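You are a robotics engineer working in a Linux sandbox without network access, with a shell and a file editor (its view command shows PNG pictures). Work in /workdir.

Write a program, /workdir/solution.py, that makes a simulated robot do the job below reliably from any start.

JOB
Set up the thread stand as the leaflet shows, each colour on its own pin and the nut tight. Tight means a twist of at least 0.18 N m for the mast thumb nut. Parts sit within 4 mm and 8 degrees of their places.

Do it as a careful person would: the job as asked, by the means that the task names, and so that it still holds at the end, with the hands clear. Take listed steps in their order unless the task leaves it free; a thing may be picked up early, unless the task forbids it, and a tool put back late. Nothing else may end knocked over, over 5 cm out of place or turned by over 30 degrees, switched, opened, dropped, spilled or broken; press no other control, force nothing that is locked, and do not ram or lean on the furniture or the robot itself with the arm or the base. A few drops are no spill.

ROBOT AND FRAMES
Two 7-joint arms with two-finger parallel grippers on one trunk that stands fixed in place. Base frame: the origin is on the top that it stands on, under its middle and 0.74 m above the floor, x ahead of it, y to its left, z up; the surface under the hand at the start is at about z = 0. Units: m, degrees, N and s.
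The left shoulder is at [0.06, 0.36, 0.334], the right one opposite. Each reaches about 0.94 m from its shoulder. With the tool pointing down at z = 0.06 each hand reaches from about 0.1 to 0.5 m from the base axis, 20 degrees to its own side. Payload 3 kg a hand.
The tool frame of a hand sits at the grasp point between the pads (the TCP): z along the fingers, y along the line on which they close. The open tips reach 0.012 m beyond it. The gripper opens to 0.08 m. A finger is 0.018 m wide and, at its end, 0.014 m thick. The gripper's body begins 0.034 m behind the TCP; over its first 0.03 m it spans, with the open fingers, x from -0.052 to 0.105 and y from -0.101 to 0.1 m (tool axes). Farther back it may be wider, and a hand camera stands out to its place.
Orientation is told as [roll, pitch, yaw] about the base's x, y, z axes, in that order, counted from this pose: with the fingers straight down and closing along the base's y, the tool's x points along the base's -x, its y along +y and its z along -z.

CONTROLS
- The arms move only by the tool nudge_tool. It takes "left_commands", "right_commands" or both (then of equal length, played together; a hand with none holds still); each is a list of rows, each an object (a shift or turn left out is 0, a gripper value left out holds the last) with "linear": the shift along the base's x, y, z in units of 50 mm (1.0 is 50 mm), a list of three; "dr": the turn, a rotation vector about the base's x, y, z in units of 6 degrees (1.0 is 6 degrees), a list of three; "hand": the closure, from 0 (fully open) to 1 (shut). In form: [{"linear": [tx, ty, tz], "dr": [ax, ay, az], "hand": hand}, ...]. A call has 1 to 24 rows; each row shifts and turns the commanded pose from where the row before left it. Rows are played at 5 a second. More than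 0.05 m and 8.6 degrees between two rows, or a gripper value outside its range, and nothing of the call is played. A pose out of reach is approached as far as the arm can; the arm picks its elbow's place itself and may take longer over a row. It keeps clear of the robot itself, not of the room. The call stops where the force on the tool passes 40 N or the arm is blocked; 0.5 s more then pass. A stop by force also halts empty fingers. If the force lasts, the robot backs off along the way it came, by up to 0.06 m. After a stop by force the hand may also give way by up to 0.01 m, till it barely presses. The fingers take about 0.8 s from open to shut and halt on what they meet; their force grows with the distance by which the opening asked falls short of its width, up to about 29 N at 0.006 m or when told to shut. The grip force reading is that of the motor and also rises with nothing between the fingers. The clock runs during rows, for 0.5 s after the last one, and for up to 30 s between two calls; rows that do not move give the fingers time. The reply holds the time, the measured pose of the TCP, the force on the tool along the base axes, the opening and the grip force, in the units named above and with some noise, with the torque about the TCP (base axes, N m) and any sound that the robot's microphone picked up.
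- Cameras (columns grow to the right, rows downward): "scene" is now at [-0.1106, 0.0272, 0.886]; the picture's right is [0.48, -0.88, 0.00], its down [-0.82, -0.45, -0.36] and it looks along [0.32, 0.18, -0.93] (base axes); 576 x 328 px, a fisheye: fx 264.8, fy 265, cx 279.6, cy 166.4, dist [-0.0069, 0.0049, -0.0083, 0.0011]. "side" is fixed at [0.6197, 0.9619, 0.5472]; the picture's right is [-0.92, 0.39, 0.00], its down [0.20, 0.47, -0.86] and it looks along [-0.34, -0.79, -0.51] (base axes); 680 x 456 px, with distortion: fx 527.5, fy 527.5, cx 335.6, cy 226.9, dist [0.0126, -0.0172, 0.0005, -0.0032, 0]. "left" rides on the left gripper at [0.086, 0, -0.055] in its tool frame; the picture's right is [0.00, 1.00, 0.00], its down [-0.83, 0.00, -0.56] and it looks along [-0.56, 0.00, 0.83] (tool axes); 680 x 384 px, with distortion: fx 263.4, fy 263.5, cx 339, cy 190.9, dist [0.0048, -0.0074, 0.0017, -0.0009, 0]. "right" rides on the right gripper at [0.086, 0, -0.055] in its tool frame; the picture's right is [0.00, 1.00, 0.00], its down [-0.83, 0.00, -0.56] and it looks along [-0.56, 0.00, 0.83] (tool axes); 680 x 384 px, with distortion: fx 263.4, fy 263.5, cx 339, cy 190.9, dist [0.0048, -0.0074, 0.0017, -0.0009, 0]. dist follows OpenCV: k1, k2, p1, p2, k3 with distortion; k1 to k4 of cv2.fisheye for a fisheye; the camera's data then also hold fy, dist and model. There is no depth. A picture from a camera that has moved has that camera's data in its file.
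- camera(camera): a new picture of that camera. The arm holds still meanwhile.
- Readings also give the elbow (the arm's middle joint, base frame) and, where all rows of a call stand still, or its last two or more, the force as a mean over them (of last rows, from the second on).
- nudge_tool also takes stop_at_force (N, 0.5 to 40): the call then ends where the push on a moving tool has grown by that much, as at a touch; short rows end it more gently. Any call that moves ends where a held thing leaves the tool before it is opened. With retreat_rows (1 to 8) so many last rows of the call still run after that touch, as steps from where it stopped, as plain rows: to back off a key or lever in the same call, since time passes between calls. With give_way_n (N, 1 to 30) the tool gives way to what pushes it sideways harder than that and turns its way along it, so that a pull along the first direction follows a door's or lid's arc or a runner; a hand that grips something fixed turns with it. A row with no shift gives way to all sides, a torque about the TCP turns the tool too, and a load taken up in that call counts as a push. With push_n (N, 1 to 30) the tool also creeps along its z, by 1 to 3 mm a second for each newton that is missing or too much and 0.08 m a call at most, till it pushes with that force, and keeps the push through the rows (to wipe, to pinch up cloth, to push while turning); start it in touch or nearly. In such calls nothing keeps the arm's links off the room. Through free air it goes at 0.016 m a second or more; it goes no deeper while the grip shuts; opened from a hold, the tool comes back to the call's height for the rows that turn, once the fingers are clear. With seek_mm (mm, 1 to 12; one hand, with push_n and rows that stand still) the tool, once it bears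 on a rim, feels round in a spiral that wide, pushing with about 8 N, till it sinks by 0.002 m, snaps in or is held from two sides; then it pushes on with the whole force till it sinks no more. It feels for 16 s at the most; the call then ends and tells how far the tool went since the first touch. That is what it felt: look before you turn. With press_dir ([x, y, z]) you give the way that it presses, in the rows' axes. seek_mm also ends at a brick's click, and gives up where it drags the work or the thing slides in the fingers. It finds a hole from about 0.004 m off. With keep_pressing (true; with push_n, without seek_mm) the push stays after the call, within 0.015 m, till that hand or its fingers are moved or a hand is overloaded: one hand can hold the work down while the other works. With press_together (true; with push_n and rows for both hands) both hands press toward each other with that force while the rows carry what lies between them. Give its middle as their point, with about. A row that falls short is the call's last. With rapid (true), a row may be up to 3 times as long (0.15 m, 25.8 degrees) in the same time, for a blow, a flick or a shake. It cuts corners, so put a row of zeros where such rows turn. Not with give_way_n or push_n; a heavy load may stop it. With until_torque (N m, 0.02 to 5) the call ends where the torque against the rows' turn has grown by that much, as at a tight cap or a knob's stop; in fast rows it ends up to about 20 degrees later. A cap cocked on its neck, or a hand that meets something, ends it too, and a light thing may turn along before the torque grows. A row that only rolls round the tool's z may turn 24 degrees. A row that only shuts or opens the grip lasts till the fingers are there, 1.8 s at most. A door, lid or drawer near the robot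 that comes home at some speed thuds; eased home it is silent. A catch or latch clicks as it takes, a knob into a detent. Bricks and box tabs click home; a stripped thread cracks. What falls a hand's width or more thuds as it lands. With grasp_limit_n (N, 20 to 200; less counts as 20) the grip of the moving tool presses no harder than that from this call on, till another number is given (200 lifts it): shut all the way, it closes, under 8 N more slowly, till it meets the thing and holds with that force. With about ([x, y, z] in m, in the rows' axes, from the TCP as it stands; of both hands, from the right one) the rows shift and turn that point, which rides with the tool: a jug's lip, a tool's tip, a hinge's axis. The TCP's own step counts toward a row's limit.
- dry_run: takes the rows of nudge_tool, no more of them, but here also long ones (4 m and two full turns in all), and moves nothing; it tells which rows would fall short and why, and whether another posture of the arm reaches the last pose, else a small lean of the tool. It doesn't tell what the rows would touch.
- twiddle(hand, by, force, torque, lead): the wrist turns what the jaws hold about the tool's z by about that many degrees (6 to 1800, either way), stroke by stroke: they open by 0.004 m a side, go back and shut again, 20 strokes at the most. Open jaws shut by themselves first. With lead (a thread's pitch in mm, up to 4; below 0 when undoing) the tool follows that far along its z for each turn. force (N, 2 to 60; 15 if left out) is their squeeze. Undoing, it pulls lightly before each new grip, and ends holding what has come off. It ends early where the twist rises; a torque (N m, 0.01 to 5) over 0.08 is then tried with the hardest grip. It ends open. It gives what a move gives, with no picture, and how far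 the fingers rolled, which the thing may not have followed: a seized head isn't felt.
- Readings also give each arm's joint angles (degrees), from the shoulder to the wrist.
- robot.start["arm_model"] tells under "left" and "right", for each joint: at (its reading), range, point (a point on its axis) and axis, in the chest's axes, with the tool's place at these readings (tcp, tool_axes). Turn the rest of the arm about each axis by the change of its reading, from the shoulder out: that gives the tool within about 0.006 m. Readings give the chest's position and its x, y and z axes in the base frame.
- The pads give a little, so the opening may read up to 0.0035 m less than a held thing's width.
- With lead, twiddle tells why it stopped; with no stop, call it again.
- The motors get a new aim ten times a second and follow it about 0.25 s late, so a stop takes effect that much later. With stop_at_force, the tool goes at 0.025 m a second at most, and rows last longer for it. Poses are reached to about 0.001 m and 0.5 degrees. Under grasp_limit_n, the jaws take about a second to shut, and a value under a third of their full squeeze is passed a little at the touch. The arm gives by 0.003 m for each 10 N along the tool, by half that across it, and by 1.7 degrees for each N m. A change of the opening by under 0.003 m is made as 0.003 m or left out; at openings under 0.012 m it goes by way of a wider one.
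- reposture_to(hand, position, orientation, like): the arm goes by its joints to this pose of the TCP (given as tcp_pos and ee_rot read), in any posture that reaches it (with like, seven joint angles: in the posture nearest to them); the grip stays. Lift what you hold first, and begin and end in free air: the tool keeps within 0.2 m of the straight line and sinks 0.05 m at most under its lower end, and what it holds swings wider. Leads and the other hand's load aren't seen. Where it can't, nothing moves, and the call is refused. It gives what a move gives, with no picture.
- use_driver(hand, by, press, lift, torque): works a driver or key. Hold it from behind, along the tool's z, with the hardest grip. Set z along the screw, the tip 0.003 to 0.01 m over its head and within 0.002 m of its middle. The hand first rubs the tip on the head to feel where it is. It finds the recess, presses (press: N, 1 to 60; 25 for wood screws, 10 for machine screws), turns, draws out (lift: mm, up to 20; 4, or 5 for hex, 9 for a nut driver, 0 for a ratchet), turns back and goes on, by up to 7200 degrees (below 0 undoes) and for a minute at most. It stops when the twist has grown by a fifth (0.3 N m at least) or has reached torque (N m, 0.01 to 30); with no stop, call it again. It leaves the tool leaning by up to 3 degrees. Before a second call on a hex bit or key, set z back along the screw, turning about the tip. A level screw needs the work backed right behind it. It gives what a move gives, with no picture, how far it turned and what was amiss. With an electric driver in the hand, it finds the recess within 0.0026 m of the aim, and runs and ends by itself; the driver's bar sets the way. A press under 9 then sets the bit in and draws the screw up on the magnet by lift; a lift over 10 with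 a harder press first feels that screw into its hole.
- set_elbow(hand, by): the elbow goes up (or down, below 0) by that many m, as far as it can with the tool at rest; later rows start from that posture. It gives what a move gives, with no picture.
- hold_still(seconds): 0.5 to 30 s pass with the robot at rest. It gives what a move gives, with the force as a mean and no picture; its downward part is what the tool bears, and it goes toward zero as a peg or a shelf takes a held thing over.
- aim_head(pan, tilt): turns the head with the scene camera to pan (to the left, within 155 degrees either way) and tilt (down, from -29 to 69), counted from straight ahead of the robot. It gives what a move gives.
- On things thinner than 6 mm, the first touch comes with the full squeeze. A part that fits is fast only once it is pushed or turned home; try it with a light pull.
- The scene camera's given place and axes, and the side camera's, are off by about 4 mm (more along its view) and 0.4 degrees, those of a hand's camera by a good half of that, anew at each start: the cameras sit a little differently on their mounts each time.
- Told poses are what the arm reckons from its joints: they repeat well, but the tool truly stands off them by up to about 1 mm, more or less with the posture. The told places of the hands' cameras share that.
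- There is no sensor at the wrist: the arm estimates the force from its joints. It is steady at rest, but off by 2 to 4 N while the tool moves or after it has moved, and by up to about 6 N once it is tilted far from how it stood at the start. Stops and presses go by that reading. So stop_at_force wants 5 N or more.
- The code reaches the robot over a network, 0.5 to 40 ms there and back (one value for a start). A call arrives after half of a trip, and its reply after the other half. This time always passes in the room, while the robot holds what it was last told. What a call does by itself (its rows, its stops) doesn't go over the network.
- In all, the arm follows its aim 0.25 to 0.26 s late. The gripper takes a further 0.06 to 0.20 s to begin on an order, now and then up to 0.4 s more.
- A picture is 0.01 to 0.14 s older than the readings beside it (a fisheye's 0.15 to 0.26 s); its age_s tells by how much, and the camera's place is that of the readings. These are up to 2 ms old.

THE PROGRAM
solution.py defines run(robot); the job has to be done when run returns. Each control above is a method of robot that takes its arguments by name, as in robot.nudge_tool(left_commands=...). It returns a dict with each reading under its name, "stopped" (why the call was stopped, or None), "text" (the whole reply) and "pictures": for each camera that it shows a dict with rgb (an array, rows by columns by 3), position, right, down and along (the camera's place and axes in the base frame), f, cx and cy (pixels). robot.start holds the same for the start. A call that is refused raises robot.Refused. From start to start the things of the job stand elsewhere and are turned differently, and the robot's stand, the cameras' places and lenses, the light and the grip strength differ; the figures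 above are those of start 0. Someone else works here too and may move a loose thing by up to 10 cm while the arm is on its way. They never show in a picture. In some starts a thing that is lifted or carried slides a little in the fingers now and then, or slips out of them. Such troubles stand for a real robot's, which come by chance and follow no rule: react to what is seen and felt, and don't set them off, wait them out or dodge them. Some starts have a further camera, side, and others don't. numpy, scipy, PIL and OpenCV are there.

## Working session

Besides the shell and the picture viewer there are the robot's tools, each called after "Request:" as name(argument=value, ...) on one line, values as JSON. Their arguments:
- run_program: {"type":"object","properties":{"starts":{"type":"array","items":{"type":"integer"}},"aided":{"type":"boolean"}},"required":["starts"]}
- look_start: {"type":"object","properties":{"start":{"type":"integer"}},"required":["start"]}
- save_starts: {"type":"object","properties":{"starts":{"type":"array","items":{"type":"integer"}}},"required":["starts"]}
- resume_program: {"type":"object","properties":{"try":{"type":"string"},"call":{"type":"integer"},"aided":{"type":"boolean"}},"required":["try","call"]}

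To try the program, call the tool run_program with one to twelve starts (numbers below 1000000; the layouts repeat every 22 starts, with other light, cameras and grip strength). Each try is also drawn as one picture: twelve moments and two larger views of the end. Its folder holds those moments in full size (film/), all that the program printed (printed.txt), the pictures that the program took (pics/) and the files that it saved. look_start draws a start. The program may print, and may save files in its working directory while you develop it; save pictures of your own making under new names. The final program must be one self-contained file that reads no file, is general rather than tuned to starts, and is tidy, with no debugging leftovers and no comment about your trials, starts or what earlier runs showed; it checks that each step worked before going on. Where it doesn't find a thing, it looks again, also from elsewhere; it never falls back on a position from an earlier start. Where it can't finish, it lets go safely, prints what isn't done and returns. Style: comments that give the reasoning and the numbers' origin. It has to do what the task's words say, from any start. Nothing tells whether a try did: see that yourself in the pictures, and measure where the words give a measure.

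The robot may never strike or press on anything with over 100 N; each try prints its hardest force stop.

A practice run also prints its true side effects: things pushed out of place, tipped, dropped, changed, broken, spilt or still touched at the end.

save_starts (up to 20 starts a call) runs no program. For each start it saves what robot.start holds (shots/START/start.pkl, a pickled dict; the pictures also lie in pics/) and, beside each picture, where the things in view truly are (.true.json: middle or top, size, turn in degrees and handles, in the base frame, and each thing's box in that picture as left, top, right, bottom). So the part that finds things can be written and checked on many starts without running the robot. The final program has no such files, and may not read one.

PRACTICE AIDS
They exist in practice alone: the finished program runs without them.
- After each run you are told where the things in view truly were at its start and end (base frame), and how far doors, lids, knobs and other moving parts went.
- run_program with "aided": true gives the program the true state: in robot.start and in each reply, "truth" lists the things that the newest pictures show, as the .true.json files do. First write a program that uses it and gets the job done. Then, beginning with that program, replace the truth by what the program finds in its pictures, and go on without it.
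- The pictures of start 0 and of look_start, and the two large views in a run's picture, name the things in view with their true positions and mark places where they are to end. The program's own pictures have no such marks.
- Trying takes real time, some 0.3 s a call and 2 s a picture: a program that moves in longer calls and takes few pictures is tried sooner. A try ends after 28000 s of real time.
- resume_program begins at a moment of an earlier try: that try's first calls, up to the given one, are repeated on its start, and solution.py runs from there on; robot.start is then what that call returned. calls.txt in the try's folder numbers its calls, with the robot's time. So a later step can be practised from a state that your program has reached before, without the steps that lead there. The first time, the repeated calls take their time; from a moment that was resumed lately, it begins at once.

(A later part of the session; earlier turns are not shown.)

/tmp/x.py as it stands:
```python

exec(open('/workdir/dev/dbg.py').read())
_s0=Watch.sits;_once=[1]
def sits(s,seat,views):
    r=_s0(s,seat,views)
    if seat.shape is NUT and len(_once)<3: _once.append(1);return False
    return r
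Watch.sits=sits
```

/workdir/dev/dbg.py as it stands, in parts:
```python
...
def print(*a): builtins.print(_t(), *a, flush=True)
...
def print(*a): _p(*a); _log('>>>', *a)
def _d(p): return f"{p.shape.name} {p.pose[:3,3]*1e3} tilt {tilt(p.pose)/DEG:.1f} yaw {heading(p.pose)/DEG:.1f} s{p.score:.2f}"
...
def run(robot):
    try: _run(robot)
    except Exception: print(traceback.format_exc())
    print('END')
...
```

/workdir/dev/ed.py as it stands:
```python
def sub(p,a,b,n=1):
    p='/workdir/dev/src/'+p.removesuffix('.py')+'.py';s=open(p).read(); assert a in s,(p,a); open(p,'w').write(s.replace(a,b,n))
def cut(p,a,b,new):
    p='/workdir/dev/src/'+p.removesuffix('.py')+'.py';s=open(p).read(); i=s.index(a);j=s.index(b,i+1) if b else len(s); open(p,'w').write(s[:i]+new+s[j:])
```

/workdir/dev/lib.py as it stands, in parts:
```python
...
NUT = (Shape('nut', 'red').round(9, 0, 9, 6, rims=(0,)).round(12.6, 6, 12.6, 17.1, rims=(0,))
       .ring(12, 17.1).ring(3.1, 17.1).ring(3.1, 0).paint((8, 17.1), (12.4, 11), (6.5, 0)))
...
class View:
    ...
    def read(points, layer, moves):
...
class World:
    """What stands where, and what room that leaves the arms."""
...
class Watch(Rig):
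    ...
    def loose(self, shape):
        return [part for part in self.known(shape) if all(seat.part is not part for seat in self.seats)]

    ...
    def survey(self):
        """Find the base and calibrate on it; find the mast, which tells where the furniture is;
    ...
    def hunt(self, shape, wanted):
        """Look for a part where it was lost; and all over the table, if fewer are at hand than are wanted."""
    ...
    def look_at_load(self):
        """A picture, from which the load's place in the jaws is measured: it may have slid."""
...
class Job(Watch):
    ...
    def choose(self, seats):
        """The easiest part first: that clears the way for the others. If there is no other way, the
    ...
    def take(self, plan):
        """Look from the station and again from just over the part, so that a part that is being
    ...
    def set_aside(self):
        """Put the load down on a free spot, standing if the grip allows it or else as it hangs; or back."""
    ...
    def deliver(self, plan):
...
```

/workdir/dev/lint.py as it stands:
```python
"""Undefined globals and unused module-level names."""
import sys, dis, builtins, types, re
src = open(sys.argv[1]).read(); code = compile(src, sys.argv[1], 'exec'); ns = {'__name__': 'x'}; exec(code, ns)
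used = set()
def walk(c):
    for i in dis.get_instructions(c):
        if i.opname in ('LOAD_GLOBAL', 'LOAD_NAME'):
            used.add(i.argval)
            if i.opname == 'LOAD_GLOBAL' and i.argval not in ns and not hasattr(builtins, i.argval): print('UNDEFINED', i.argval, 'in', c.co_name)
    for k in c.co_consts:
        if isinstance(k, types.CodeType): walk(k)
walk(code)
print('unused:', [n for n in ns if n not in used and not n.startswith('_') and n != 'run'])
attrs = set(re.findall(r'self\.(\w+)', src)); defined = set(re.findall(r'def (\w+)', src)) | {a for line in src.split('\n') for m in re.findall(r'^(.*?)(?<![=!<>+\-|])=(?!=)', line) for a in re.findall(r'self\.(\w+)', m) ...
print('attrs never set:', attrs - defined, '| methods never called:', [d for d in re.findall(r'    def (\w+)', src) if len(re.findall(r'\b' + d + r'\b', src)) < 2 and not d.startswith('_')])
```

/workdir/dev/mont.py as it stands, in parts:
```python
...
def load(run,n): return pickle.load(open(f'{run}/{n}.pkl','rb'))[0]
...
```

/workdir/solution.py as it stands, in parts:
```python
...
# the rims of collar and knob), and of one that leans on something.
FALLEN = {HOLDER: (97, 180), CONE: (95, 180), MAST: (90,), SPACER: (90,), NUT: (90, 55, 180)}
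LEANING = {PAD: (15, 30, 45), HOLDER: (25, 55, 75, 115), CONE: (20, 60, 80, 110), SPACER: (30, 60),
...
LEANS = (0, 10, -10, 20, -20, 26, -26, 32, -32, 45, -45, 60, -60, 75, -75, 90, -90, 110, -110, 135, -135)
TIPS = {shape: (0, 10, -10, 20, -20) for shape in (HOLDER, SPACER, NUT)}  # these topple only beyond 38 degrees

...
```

View /workdir/pics/m.png

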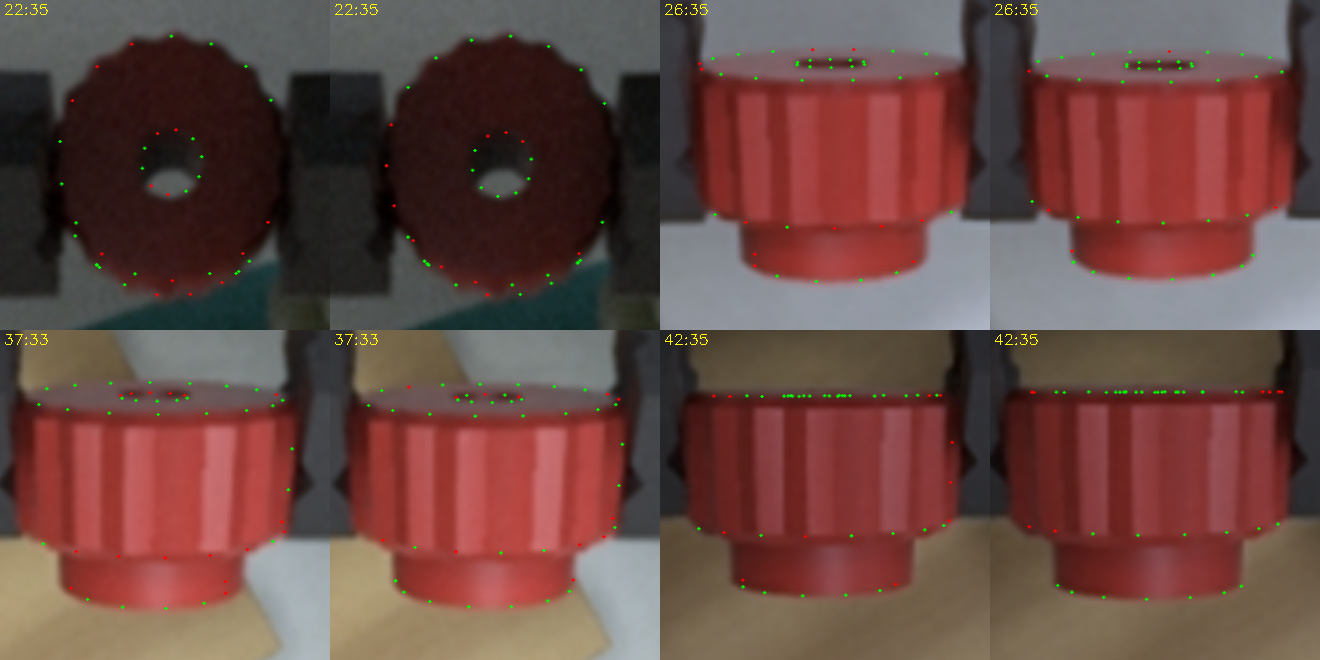

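```bash
cd /workdir/dev; export OMP_NUM_THREADS=1 PYTHONPATH=$PYTHONPATH:.; python3 - <<'EOF'
from ed import *
sub('4_search','NUT: (90, 55, 180)}','NUT: (90, 59, 180)}')
sub('7_grips','topple only beyond 38 degrees','topple only beyond 40 degrees')
EOF
python3 build.py; cat flip_extra.py; cat mkres2.py; cat build.py; tail -40 ../solution.py; tail -3 ../runs/049_start26/calls.txt ../runs/049_start37/calls.txt
```

```text
_do_step = Job.do_step
def do_step(j, seats):
    if seats[0].shape is NUT:
        for _ in range(8):
            try:
                j.hunt(NUT, 1); nut = j.loose(NUT)[0]; t = tilt(nut.pose) / DEG
                print('HARNESS nut', _d(nut))
                if t > 150: break
                plan = None
                for spot in j.free_spots(nut):
                    goals = [shifted(side, spot) @ spin for side in resting_poses(NUT, [70 if t < 40 else 160])[::2] for spin in spins(36)]
                    plan = j.best_plan(nut, grips(nut), None, goals)
                    if plan: break
                plan = plan or j.best_plan(nut, any_grips(j.world, nut), None, lying_poses(j.world, nut, j.free_spots(nut)[0])[[1, 2, 3]])
                j.take(plan); j.deliver(plan); j.world.forget(nut)
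                if t > 40: break
            except Mishap as e: print('HARNESS', e)
        print('HARNESS done')
    _do_step(j, seats)
Job.do_step = do_step
"""solution.py that resumes a final-build try just after a slip; the case is picked by the robot's time."""
import base64,subprocess
from drop import *
CASES={596.9:(232,'holder for khaki',(.45,-.2)),897.2:(235,'black cone',(.45,.3)),1352.1:(232,'nut',None)}
S={}
for t,(n,name,at) in CASES.items():
    j,p,seat=stage(n,next(s for st in leaflet() for s in st if s.name==name).shape)
    mine=next(s for s in j.seats if s.name==name)
    if mine is not seat: seat.part,mine.part=mine.part,None;seat.part.pose=j.place_of(seat)
    st=pickle.load(open(f'/workdir/shots/{n%22}/start.pkl','rb'))
    S[t]=dict(start={k:st[k] for k in ('arm_model','chest position','chest axes')},mast=j.world.rest.pose,lost=(p.shape.name,pose([*(at or p.middle[:2]),0])),
              parts=[(q.shape.name,q.pose,next((s.name for s in j.seats if s.part is q),None)) for q in j.world.parts if q is not p])
extra=open('dbg.py').read()+f'''
import base64
_SS = pickle.loads(base64.b64decode({base64.b64encode(pickle.dumps(S))!r}))
_SH = {{s.name: s for s in COUNTS}}
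_case = lambda start: _SS[min(_SS, key=lambda t: abs(t - start['time_s']))]
def _resume(j):
    S = _case(j.readings); j.world.furnish(Part(MAST, S['mast'])); j.overviews = 1
    j.hand = min(HANDS, key=lambda h: abs(j.readings[h + '_tcp_pos'][1])); j.width = .03
    for a, p, seat in S['parts']:
        q = Part(_SH[a], p); q.score = .8; j.world.parts.append(q)
        if seat: next(s for s in j.seats if s.name == seat).part = q
    j.world.lost[_SH[S['lost'][0]]] = Part(_SH[S['lost'][0]], S['lost'][1])
    j.parked[other_hand(j.hand)] = j.posture(other_hand(j.hand))
    j.set_gap(.08); before = j.known(BASE)[0].pose; j.calibrate(.3, [])
    base = j.known(BASE)[0]; after, base.pose = base.pose, before; j.relocate(base, after)
Watch.survey = _resume
_winit = World.__init__
World.__init__ = lambda s, start: _winit(s, dict(_case(start)['start'], **{{k: start[k] for k in _case(start)['start'] if k in start}}))
'''
open('/tmp/res_extra.py','w').write(extra+''.join(open(f).read() for f in sys.argv[1:]));subprocess.run(['python3','build.py','/tmp/res_extra.py'])
import glob,sys
src=''.join(open(f).read() for f in sorted(glob.glob('/workdir/dev/src/[0-9]*.py')))
open('/workdir/dev/lib.py','w').write(src)
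if len(sys.argv)>1:
    extra='' if sys.argv[1]=='final' else open(sys.argv[1]).read()
    open('/workdir/solution.py','w').write(src+extra)
    return next((t for t in (j._truth or []) if 'nut' in t['name']), None)
def _collect(j, nut):
    real = nut.pose; nut.pose = pose([*nut.middle[:2], lowest(nut)]); t = None
    for lean in (0, 45, -26):
        tools = [nut.pose @ spin @ pose(UP * .0155, about_y(lean * DEG) @ TOOL_DOWN) for spin in spins(36)]
        try:
            j.set_gap(.036); top = nut.pose[2, 3] + .017
            tool = j.approach(pick_options(j.world, nut, tools, .025), level=top); above = j.tool
            a = j.look(); t = _true_nut(j) or t
            j.feel_to(between(tool, above, ramp(top + 0.024, tool[2, 3], above[2, 3])))
            b = j.look(); t = _true_nut(j) or t
            print('DATA', lean, a.n, b.n, t and (t['centre'], t['tilt']))
        except Mishap as e: print('skip', lean, e)
    nut.pose = real
    return t
def _do(j):
    j.survey(); seen = set()
    for _ in range(12):
        try:
            j.hunt(NUT, 1); nut = j.loose(NUT)[0]; t = tilt(nut.pose) / DEG
            print('HARNESS nut', _d(nut))
            if t < 30 or t > 150:
                j.use('right' if nut.middle[1] < -.1 or nut.middle[0] > .3 else 'left')
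                if t > 150 or 'up' not in seen or 'second' in seen:
                    tr = _collect(j, nut); seen.add('up'); seen.discard('second')
                    t = tr['tilt'] if tr else t
                if t > 150: return
                nut.pose = pose([*nut.middle[:2], lowest(nut)])
            plan = None
            for spot in j.free_spots(nut):
                goals = [shifted(side, spot) @ spin for side in resting_poses(NUT, [70 if t < 40 else 160 if t > 70 else 90])[::2] for spin in spins(36)]
                plan = j.best_plan(nut, grips(nut), None, goals)
                if plan: break
            plan = plan or j.best_plan(nut, any_grips(j.world, nut), None, lying_poses(j.world, nut, j.free_spots(nut)[0])[[3, 4, 5]])
            j.take(plan); j.deliver(plan); j.world.forget(nut)
            if t > 70: seen.add('second')
        except Mishap as e:
            print('HARNESS', e)
            if j.load: j.set_aside()
Job.do = _dotail: option used in invalid context -- 3
```

```bash
cd /workdir/dev; cat src/8_rig.py; cat dbg.py
```

```text
# --------------------------------------------------------------------- moves

TOUCH = 7  # N; the force reading is off by up to 4 N in motion
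GENTLE = 3 * MM  # a row's length on the way down: the blow at a touch grows with the speed
BERTHS = [(0.46, 0.64), (0.44, 0.56), (0.38, 0.5), (0.44, 0.45)]  # for the idle hand: as far out as there is room
LENS, GAZE = np.array([0.086, 0, -0.055]), unit(np.array([-0.56, 0, 0.83]))  # of a hand camera


class Mishap(Exception):
    """A step didn't go as planned; it may be tried again."""


class Refusal(Mishap):
    """The controller won't go this way; nothing has moved."""


def viewpoint(target, away, yaw=0, pitch=0):
    """The tool pose whose camera looks at the target; at a pitch of 34 degrees it looks straight down."""
    axes = about_z(yaw * DEG) @ about_y(pitch * DEG) @ TOOL_DOWN
    return pose(np.array(target) - axes @ (LENS + away * GAZE), axes)


def rows_along(poses):
    shifts = np.diff(poses[:, :3, 3], axis=0) / 0.05
    turns = turn_of(poses[1:, :3, :3] @ poses[:-1, :3, :3].swapaxes(1, 2)) / (6 * DEG)
    return [{'linear': shift, 'dr': swing} for shift, swing in zip(shifts.tolist(), turns.tolist())]


class Rig:
    """The robot. One hand works at a time, while the other is parked."""

    def __init__(self, robot):
        self.robot, self.readings = robot, robot.start
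        self.world = World(robot.start)
        self.cameras = {hand: Camera() for hand in HANDS}
        self.hand, self.parked = None, {}
        self.load, self.width = None, None  # the part in the hand, and its width between the fingers
        self.grasp, self.hold = None, None  # the tool's pose in its frame: when it was taken, and now

    @property
    def tool(self):
        axes = Rotation.from_euler('xyz', self.readings[f'{self.hand}_ee_rot'], degrees=True).as_matrix()
        return pose(self.readings[f'{self.hand}_tcp_pos'], axes @ TOOL_DOWN)

    @property
    def gap(self):
        return self.readings[f'{self.hand}_finger_gap']

    @property
    def cloud(self):
        """The points of the hand and its load, in the tool's frame."""
        points = hand_points(self.gap)
        return np.r_[points, carry(inverse(self.hold), self.load.shape.bulk)] if self.load else points

    def posture(self, hand):
        return np.radians(self.readings[f'{hand}_joint angles']) * self.world.arms[hand].signs

    def planner(self):
        return Planner(self.world, self.hand, self.posture(other_hand(self.hand)), self.load)

    def shun(self, postures):
        self.world.shun(self.hand, postures, self.posture(other_hand(self.hand)))

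    def call(self, control, **arguments):
        """Use a control of the robot; returns why it was stopped, or None."""
        try:
            self.readings = getattr(self.robot, control)(**arguments)
        except self.robot.Refused as refusal:
            if 'like' in arguments:
                self.shun(strides(self.posture(self.hand), np.radians(arguments['like']) * self.world.arms[self.hand].signs, 0.2))
            raise Refusal(f'{control} was refused: {refusal}') from refusal
        if self.load:
            self.load.pose = self.tool @ inverse(self.hold)
        return self.readings['stopped']

    def nudge(self, rows, **options):
        return self.act('nudge_tool', **{f'{self.hand}_commands': rows}, **options)

    def act(self, control, **arguments):
        """The same, and see that the load is still there."""
        stopped = self.call(control, **arguments)
        if self.load and stopped:
            self.call('hold_still', seconds=1.2)  # jaws that have lost their load need this long to shut
        # They may have shut on a pin or on the mast's tenon instead; or on a cone's neck, which still holds it.
        if self.load and self.gap < min(0.65 * self.width, 0.02):
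            part = self.load
            self.release()
            self.world.forget(part)
            raise Mishap(f'the {part.shape.name} has slipped out of the fingers')
        return stopped

    def move(self, poses, **options):
        """Go through the poses and let the arm settle. The rows are counted from the measured
        pose, which takes out what friction has left of the last move."""
        for first in range(0, len(poses), 20):
            path = np.r_[[self.tool], leg(self.tool, poses[first], 0.045), poses[first + 1:first + 20]]
            stopped = self.nudge(rows_along(path)[:22] + [{}] * 2, **options)
            if stopped:
                return stopped
            if distance(self.tool, path[-1]) > 8 * MM:
                self.shun(self.posture(self.hand)[None])
                raise Mishap(f'the {self.hand} arm fell short')
        return None

    def go_straight(self, goal):
        stopped = distance(self.tool, goal) > 3 * MM and self.move(leg(self.tool, goal))
        if stopped:
            raise Mishap(f'the {self.hand} arm was stopped: {stopped}')

    def feel_to(self, goal, step=STEP, force=TOUCH):
        """Go straight and slowly, up to a touch. True if it got there."""
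        if goal[2, 3] < self.tool[2, 3] - 5 * MM:
            step = min(step, GENTLE)
        return not self.move(leg(self.tool, goal, step), stop_at_force=force)

    def set_gap(self, gap):
        if abs(gap - self.gap) > 2 * MM:
            self.nudge([{'hand': float(np.clip(1 - gap / 0.08, 0, 1))}, {}, {}])

    def release(self):
        self.load = None
        self.set_gap(opening(self.width))

    def go_by_joints(self, posture):
        arm = self.world.arms[self.hand]
        tool = arm.tools(posture[None])[0]
        angles = Rotation.from_matrix(tool[:3, :3] @ TOOL_DOWN).as_euler('xyz', degrees=True)
        return self.act('reposture_to', hand=self.hand, position=tool[:3, 3].tolist(),
                        orientation=angles.tolist(), like=np.degrees(posture * arm.signs).tolist())

    def cross(self, postures):
        """Go through the postures; if the arm is stopped, it draws back to the last one."""
        for posture in postures:
            before, stopped = self.posture(self.hand), self.go_by_joints(posture)
            if stopped:
                self.go_by_joints(before)
                raise Mishap(f'the {self.hand} arm was stopped: {stopped}')

    def within_reach(self, goal):
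        rows = rows_along(np.r_[[self.tool], leg(self.tool, goal)])
        return 'fall short' not in self.robot.dry_run(**{f'{self.hand}_commands': rows})['text']

    def approach(self, options, level=0.0, extra_cost=None):
        """Go to the station of the best of these options, and return its pose."""
        for attempt in range(4):  # where the controller has kept the arm from a way, another is planned
            margins = self.world.margins.copy()
            try:
                return self.try_approach(options, level, extra_cost, straight=attempt == 0)
            except Mishap as mishap:
                if (margins == self.world.margins).all() and not isinstance(mishap, Refusal):
                    raise
        raise Mishap(f'the {self.hand} arm is kept from going there')

    def try_approach(self, options, level, extra_cost, straight):
        planner, cloud = self.planner(), self.cloud
        extra_cost = extra_cost or (lambda posture: 0.1 * abs(posture - self.posture(self.hand)).sum())
        stances = sorted(planner.stances(options, cloud, level), key=lambda way: way[0] + extra_cost(way[2]))
        for _, index, posture in stances[:6]:
            goal, top = options[index].tool, station(options[index], cloud, level)
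            here, high = planner.way_out(self.posture(self.hand), self.tool, cloud)
            route = planner.route(here, planner.way_out(posture, top, cloud)[0], cloud, straight)
            if route is not None:
                self.go_straight(high)
                self.cross(route)
                self.go_straight(top)
                if distance(top, goal) < MM or self.within_reach(goal):
                    return goal
        raise Mishap(f'the {self.hand} arm finds no way there')

    def go_to_any(self, tools):
        """Go to the first of these poses in free air that can be reached."""
        solids = np.r_[self.world.obstacles(self.load), LOOSE[None]]
        free = np.flatnonzero(room_left(carry(np.array(tools), self.cloud), solids) > ROOMY)
        self.approach([Option(0.4 * rank, tools[index], UP) for rank, index in enumerate(free)])

    def park(self):
        side = 1 if self.hand == 'left' else -1
        self.go_to_any([pose([x, side * y, z], TOOL_DOWN) for x, y in BERTHS for z in (0.28, 0.32)])
        self.parked[self.hand] = self.posture(self.hand)

    def use(self, hand):
        if hand != self.hand:
            self.hand = other_hand(hand)
            self.park()
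            self.hand = hand

    def look(self):
        picture = self.robot.camera(camera=self.hand)['pictures'][self.hand]
        return View(picture, self.cameras[self.hand], self.tool, self.gap)




# ======== DEBUG ========
import pickle, time, builtins, traceback
np.set_printoptions(precision=1, suppress=True, linewidth=200)
_J = []
def heading(frame): return np.arctan2(frame[1, 0], frame[0, 0])
def _t(): return f"[{_J[0].readings['time_s']:6.1f} {time.process_time():4.0f} c{_N[0]} p{_N[1]}]"
_N = [0, 0]
def print(*a): builtins.print(_t(), *a, flush=True)
def _log(*a):
    with open('log.txt', 'a') as f: builtins.print(_t(), *a, file=f)
_p = print
def print(*a): _p(*a); _log('>>>', *a)
def _d(p): return f"{p.shape.name} {p.pose[:3,3]*1e3} tilt {tilt(p.pose)/DEG:.1f} yaw {heading(p.pose)/DEG:.1f} s{p.score:.2f}"
def _rooms(s, qs): return ((s.world.self_room(s.hand, qs, s.posture(other_hand(s.hand))).min(axis=1)+s.world.margins-MARGINS)*1e3).round()
def _keep(s, q, what):
    with open('postures.pkl', 'ab') as f: pickle.dump((s.hand, q, s.posture(other_hand(s.hand)), s.gap, what), f)
_call = Rig.call
def call(s, control, **k):
    t = s.readings['time_s']; q = s.posture(s.hand); _N[0] += 1
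    try: r = _call(s, control, **k)
    except Mishap as e:
        like = np.radians(k['like']) * s.world.arms[s.hand].signs if 'like' in k else q
        _log('REFUSED', control, s.hand, str(e)[25:], np.array(k.get('position', [0]))*1e3, 'q', np.degrees(like).round(), 'rooms', _rooms(s, strides(q, like, .2))); _keep(s, like, 'refused'); raise
    x = ''
    if control == 'reposture_to':
        like = np.radians(k['like']) * s.world.arms[s.hand].signs
        x = f"dq {np.degrees(like-q).round()} err {np.degrees(abs(like-s.posture(s.hand)).max()):.1f} rooms {_rooms(s, strides(q, like, .2))}"
    else: x = ' '.join(f'{a}={b}' for a, b in k.items() if 'commands' not in a)
    R = s.readings; _keep(s, s.posture(s.hand), 'ok')
    if 'short' in R['text'] or 'reach' in R['text']: _log('SHORT', 'q', np.degrees(s.posture(s.hand)).round(), _rooms(s, s.posture(s.hand)[None]), [l for l in R['text'].split('\n') if 'short' in l or 'reach' in l]); _keep(s, s.posture(s.hand), 'short')
    _log(f"  {control[:5]} {s.hand[0]} {R['time_s']-t:.1f}s {s.tool[:3,3]*1e3} {np.array(R[s.hand+'_ee_rot'])} F{np.array(R[s.hand+'_ft_force'])} gap {s.gap*1e3:.1f} {x}", (r or '')[:200 if control == 'twiddle' else 70], *re.findall(r'heard.*', R['text']))
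    return r
Rig.call = call
_look = Rig.look
def look(s):
    rep = s.robot.camera(camera=s.hand); _N[1] += 1; _N[0] += 1
    pic = rep['pictures'][s.hand]
    v = View(pic, s.cameras[s.hand], s.tool, s.gap); v.n = _N[1]
    with open('looks.pkl', 'ab') as f:
        pickle.dump(dict(n=_N[1], hand=s.hand, tool=s.tool, gap=s.gap, offset=v.camera.offset, gains=v.camera.gains, pic={a: b for a, b in pic.items() if a != 'rgb'},
                     parts=[(p.shape.name, p.pose, p is s.load) for p in s.world.parts], hold=s.hold, truth=rep.get('truth')), f)
    _log('  look', _N[1]); s._truth = rep.get('truth')
    return v
Rig.look = look
def _err(s, p):
    ts = [t for t in (s._truth or []) if p.shape.name.split()[-1] == t['name'].split()[-1]]
    if not ts: return ''
    m = p.middle if p.shape is not BASE else p.pose[:3, 3] + UP * .045
    t = min(ts, key=lambda t: np.linalg.norm(m - t['centre']))
    return f"ERR {(m - t['centre'])*1e3} tt {t['tilt']} ty {t['yaw']}"
def _wrap(cls, name, after):
    old = getattr(cls, name)
    def new(s, *a, **k):
        r = old(s, *a, **k); after(s, r, *a); return r
    setattr(cls, name, new)
_wrap(Watch, 'survey', lambda s, r: [_log('SURVEY', _d(p), np.median(p.tints, axis=0)*100 if p.tints else '') for p in s.world.parts] and print('survey', len(s.world.parts), 'parts'))
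_wrap(Watch, 'calibrate', lambda s, r, *a: _log('CAL', *[(c.offset[:3]*1e3, c.offset[3:]/DEG*10) for c in s.cameras.values()], _d(s.known(BASE)[0]), _err(s, s.known(BASE)[0])))
_wrap(Watch, 'track', lambda s, r, seat, v: _log('TRACK', [x.n for x in v], _d(s.known(BASE)[0]), _err(s, s.known(BASE)[0]), '|', _d(s.known(MAST)[0]) + _err(s, s.known(MAST)[0]) if seat.carrier is MAST else ''))
_wrap(Watch, 'look_at_load', lambda s, r: _log('LOAD', r.n, f'{s.load.score:.2f}', 'hold', s.hold[:3,3]*1e3, turn_of(s.hold[:3,:3].T @ s._h0[:3,:3])/DEG, 'moved', (inverse(s.hold)[:3,3]-inverse(s._h0)[:3,3])*1e3, _err(s, s.load)))
_wrap(Watch, 'sits', lambda s, r, seat, v: _log('SITS', r, [x.n for x in v], _d(seat.part), 'off', (inverse(s.place_of(seat)) @ _F[0])[:3,3]*1e3, _err(s, seat.part)))
_wrap(Job, 'choose', lambda s, r, seats: _log('PLAN', r.hand, _d(r.part), '->', r.seat.name if r.seat else 'STAGE', f'cost {r.cost:.1f}'))
_wrap(Job, 'thread', lambda s, r, seat, *a: _log('THREAD', r, f'height {s.height_over(seat)*1e3:.1f} entry {seat.entry*1e3:.0f}'))
def _took(s, r, plan): s._h0 = s.hold; _log('TOOK', _d(s.load), f'gap {s.gap*1e3:.1f} lean {180-tilt(s.hold)/DEG:.0f}')
_wrap(Job, 'take', _took)
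_watch = Watch.watch
def watch(s, v):
    b = [(p, p.pose) for p in s.world.parts]; _watch(s, v)
    for p, T in b:
        if distance(p.pose, T) > 1e-4 and p is not s.load: _log('MOVED', _d(p), f'by {distance(p.pose, T)*1e3:.0f}')
Watch.watch = watch
_F = [None]; _bf = best_fit
def best_fit(part, *a, **k):
    r = _bf(part, *a, **k); _F[0] = part.pose; return r
_init = Rig.__init__
def init(s, robot): _init(s, robot); _J[:] = [s]
Rig.__init__ = init
_run = run
def run(robot):
    try: _run(robot)
    except Exception: print(traceback.format_exc())
    print('END')
_wrap(Watch, 'find_mast', lambda s, r, v: _log('MAST', [(_d(m), _err(s, m)) for m in s.known(MAST)]))
```

```bash
cd /workdir/dev; export OMP_NUM_THREADS=1 PYTHONPATH=$PYTHONPATH:.; for s in 26 37 22; do tail -n 2 ../runs/049_start$s/calls.txt | cut -c1-150; done; python3 - <<'EOF'
import pickle,base64,subprocess
st=pickle.load(open('/workdir/shots/4/start.pkl','rb'))
S={k:st[k] for k in ('arm_model','chest position','chest axes')}
extra=open('dbg.py').read()+f'''
import base64
_S = pickle.loads(base64.b64decode({base64.b64encode(pickle.dumps(S))!r}))
_winit = World.__init__
World.__init__ = lambda s, start: _winit(s, dict(_S, **{{k: start[k] for k in _S if k in start}}))
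def _do(j):
    j.survey()
    for _ in range(10):
        try:
            j.hunt(NUT, 1); nut = j.loose(NUT)[0]
            print('HARNESS nut', _d(nut))
            plan = j.choose(j.steps[-1])
            j.tried[plan.way] += 1
            j.take(plan)
            if plan.seat:
                j.look_at_load(); j.set_aside(); return
            j.deliver(plan)
        except Mishap as e:
            print('HARNESS', e)
            if j.load: j.set_aside()
Job.do = _do
'''
open('/tmp/x.py','w').write(extra);subprocess.run(['python3','build.py','/tmp/x.py'])
for n in (4,15): print(pickle.load(open(f'/workdir/shots/{n}/start.pkl','rb'))['chest position'])
EOF
```

```text
276 494.1 s reposture_to
277 496.1 s reposture_to
254 429.4 s reposture_to
255 431.8 s reposture_to
611 1150.0 s reposture_to
612 1151.7 s reposture_to
[-0.0001, 0.0001, 0.3341]
[0.0, -0.0, 0.334]
```

Request:
resume_program(try="049_start26", call=277)

```text
start 26: the program ran to its end; ended at 1012 s after 262 calls; force stops 0; side effects: none; picture: runs/050_start26/film.png
truly, at the start (base frame, m): thread stand base middle [0.417, 0.143, 0.045], turned -91.0 degrees; cone pad middle [0.22, -0.001, 0.013], turned 4.0 degrees; cone holder middle [0.42, -0.01, 0.033], turned -90.0 degrees; overlock cone middle [0.345, 0.338, 0.067], turned -91.0 degrees; cone pad middle [0.343, -0.095, 0.013], turned -79.0 degrees; cone holder middle [0.415, -0.09, 0.033], turned -90.0 degrees; overlock cone middle [0.271, 0.444, 0.067], turned 114.0 degrees; cone pad middle [0.148, -0.191, 0.005], turned -31.0 degrees; cone holder middle [0.45, -0.193, 0.033], turned 158.0 degrees; overlock cone middle [0.251, 0.34, 0.067], turned -91.0 degrees; cone pad middle [0.34, -0.012, 0.013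], turned -90.0 degrees; cone holder middle [0.485, -0.06, 0.033], turned -90.0 degrees; overlock cone middle [0.38, 0.428, 0.067], turned -27.0 degrees; square mast middle [0.483, -0.145, 0.118], turned -90.0 degrees; thread guide arm middle [0.312, 0.527, 0.018], turned -1.0 degrees; thread guide arm middle [0.313, 0.577, 0.018], turned -1.0 degrees
truly, at the end (base frame, m): thread stand base middle [0.417, 0.143, 0.045], turned -91.0 degrees; cone pad middle [0.382, -0.168, 0.013], turned -145.0 degrees; cone holder middle [0.421, -0.011, 0.033], turned -90.0 degrees; overlock cone middle [0.345, 0.338, 0.067], turned -91.0 degrees; cone pad middle [0.345, -0.097, 0.013], turned -79.0 degrees; cone holder middle [0.417, -0.091, 0.033], turned -90.0 degrees; overlock cone middle [0.271, 0.444, 0.067], turned 114.0 degrees; cone pad middle [0.148, -0.191, 0.005], turned -31.0 degrees; cone holder middle [0.451, -0.194, 0.033], turned 158.0 degrees; overlock cone middle [0.251, 0.34, 0.067], turned -91.0 degrees; cone pad middle [0.341, -0.014, 0.013], turned -90.0 degrees; cone holder middle [0.487, -0.061, 0.033], turned -90.0 degrees; overlock cone middle [0.38, 0.428, 0.067], turned -27.0 degrees; square mast middle [0.485, -0.146, 0.118], turned -90.0 degrees; thread guide arm middle [0.312, 0.527, 0.018], turned -1.0 degrees; thread guide arm middle [0.313, 0.577, 0.018], turned -1.0 degrees
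[ 626.2   35 c99 p28] survey 18 parts
[ 626.2   35 c99 p28] HARNESS nut nut [241.8 153.6  18.4] tilt 180.0 yaw -180.0 s0.92
[ 701.5   38 c122 p31] HARNESS nut nut [260.3  66.   18.6] tilt 110.2 yaw 3.5 s0.93
[ 773.6   55 c144 p34] HARNESS nut nut [260.3  66.   18.6] tilt 110.2 yaw 3.5 s0.93
[ 794.9   66 c150 p35] HARNESS a nut is not where it was
[ 806.2   67 c161 p38] HARNESS nut nut [264.4  62.7  12.9] tilt 88.9 yaw 91.0 s0.85
[ 871.6   77 c185 p41] HARNESS nut nut [227.5  50.6  13.5] tilt 89.1 yaw 169.4 s0.76
[ 925.0   79 c207 p44] HARNESS nut nut [220.1  53.9   1. ] tilt 0.0 yaw -150.2 s0.77
[ 938.1   80 c213 p45] HARNESS the right arm fell short
[ 938.1   80 c213 p45] HARNESS nut nut [224.9  57.2   1. ] tilt 0.0 yaw -0.0 s0.93
[1011.8   82 c250 p49] Not done: pad for black, pad for white, pad for green, pad for khaki, holder for black, holder for white, holder for green, holder for khaki, mast, black cone, white cone, green cone, khaki cone, lower guide arm, spacer, upper guide arm, nut, tightening the nut.
[1011.8   82 c250 p49] END
```

```bash
cd /workdir/dev; export OMP_NUM_THREADS=1 PYTHONPATH=$PYTHONPATH:.; python3 build.py final; python3 lint.py lib.py; cp ../solution.py solution_051.py; rm -rf src_051; cp -r src src_051; tail -12 ../solution.py; df -h /workdir | tail -1
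```

```text
unused: []
attrs never set: set() | methods never called: []
                print(f'At the end: {reason}.')
        left = [seat.name for seat in self.seats if seat.part is None] + ['tightening the nut'] * (not self.tight)
        print(f'Not done: {", ".join(left)}.' if left else 'The thread stand is set up, and its nut is tight.')


def run(robot):
    job = Job(robot)
    try:
        job.do()
    except (Unfinished, Mishap) as reason:
        print(f'Stopping: {reason}.')
    job.finish()
/dev/vda        252G  2.5G   79G   4% /
```

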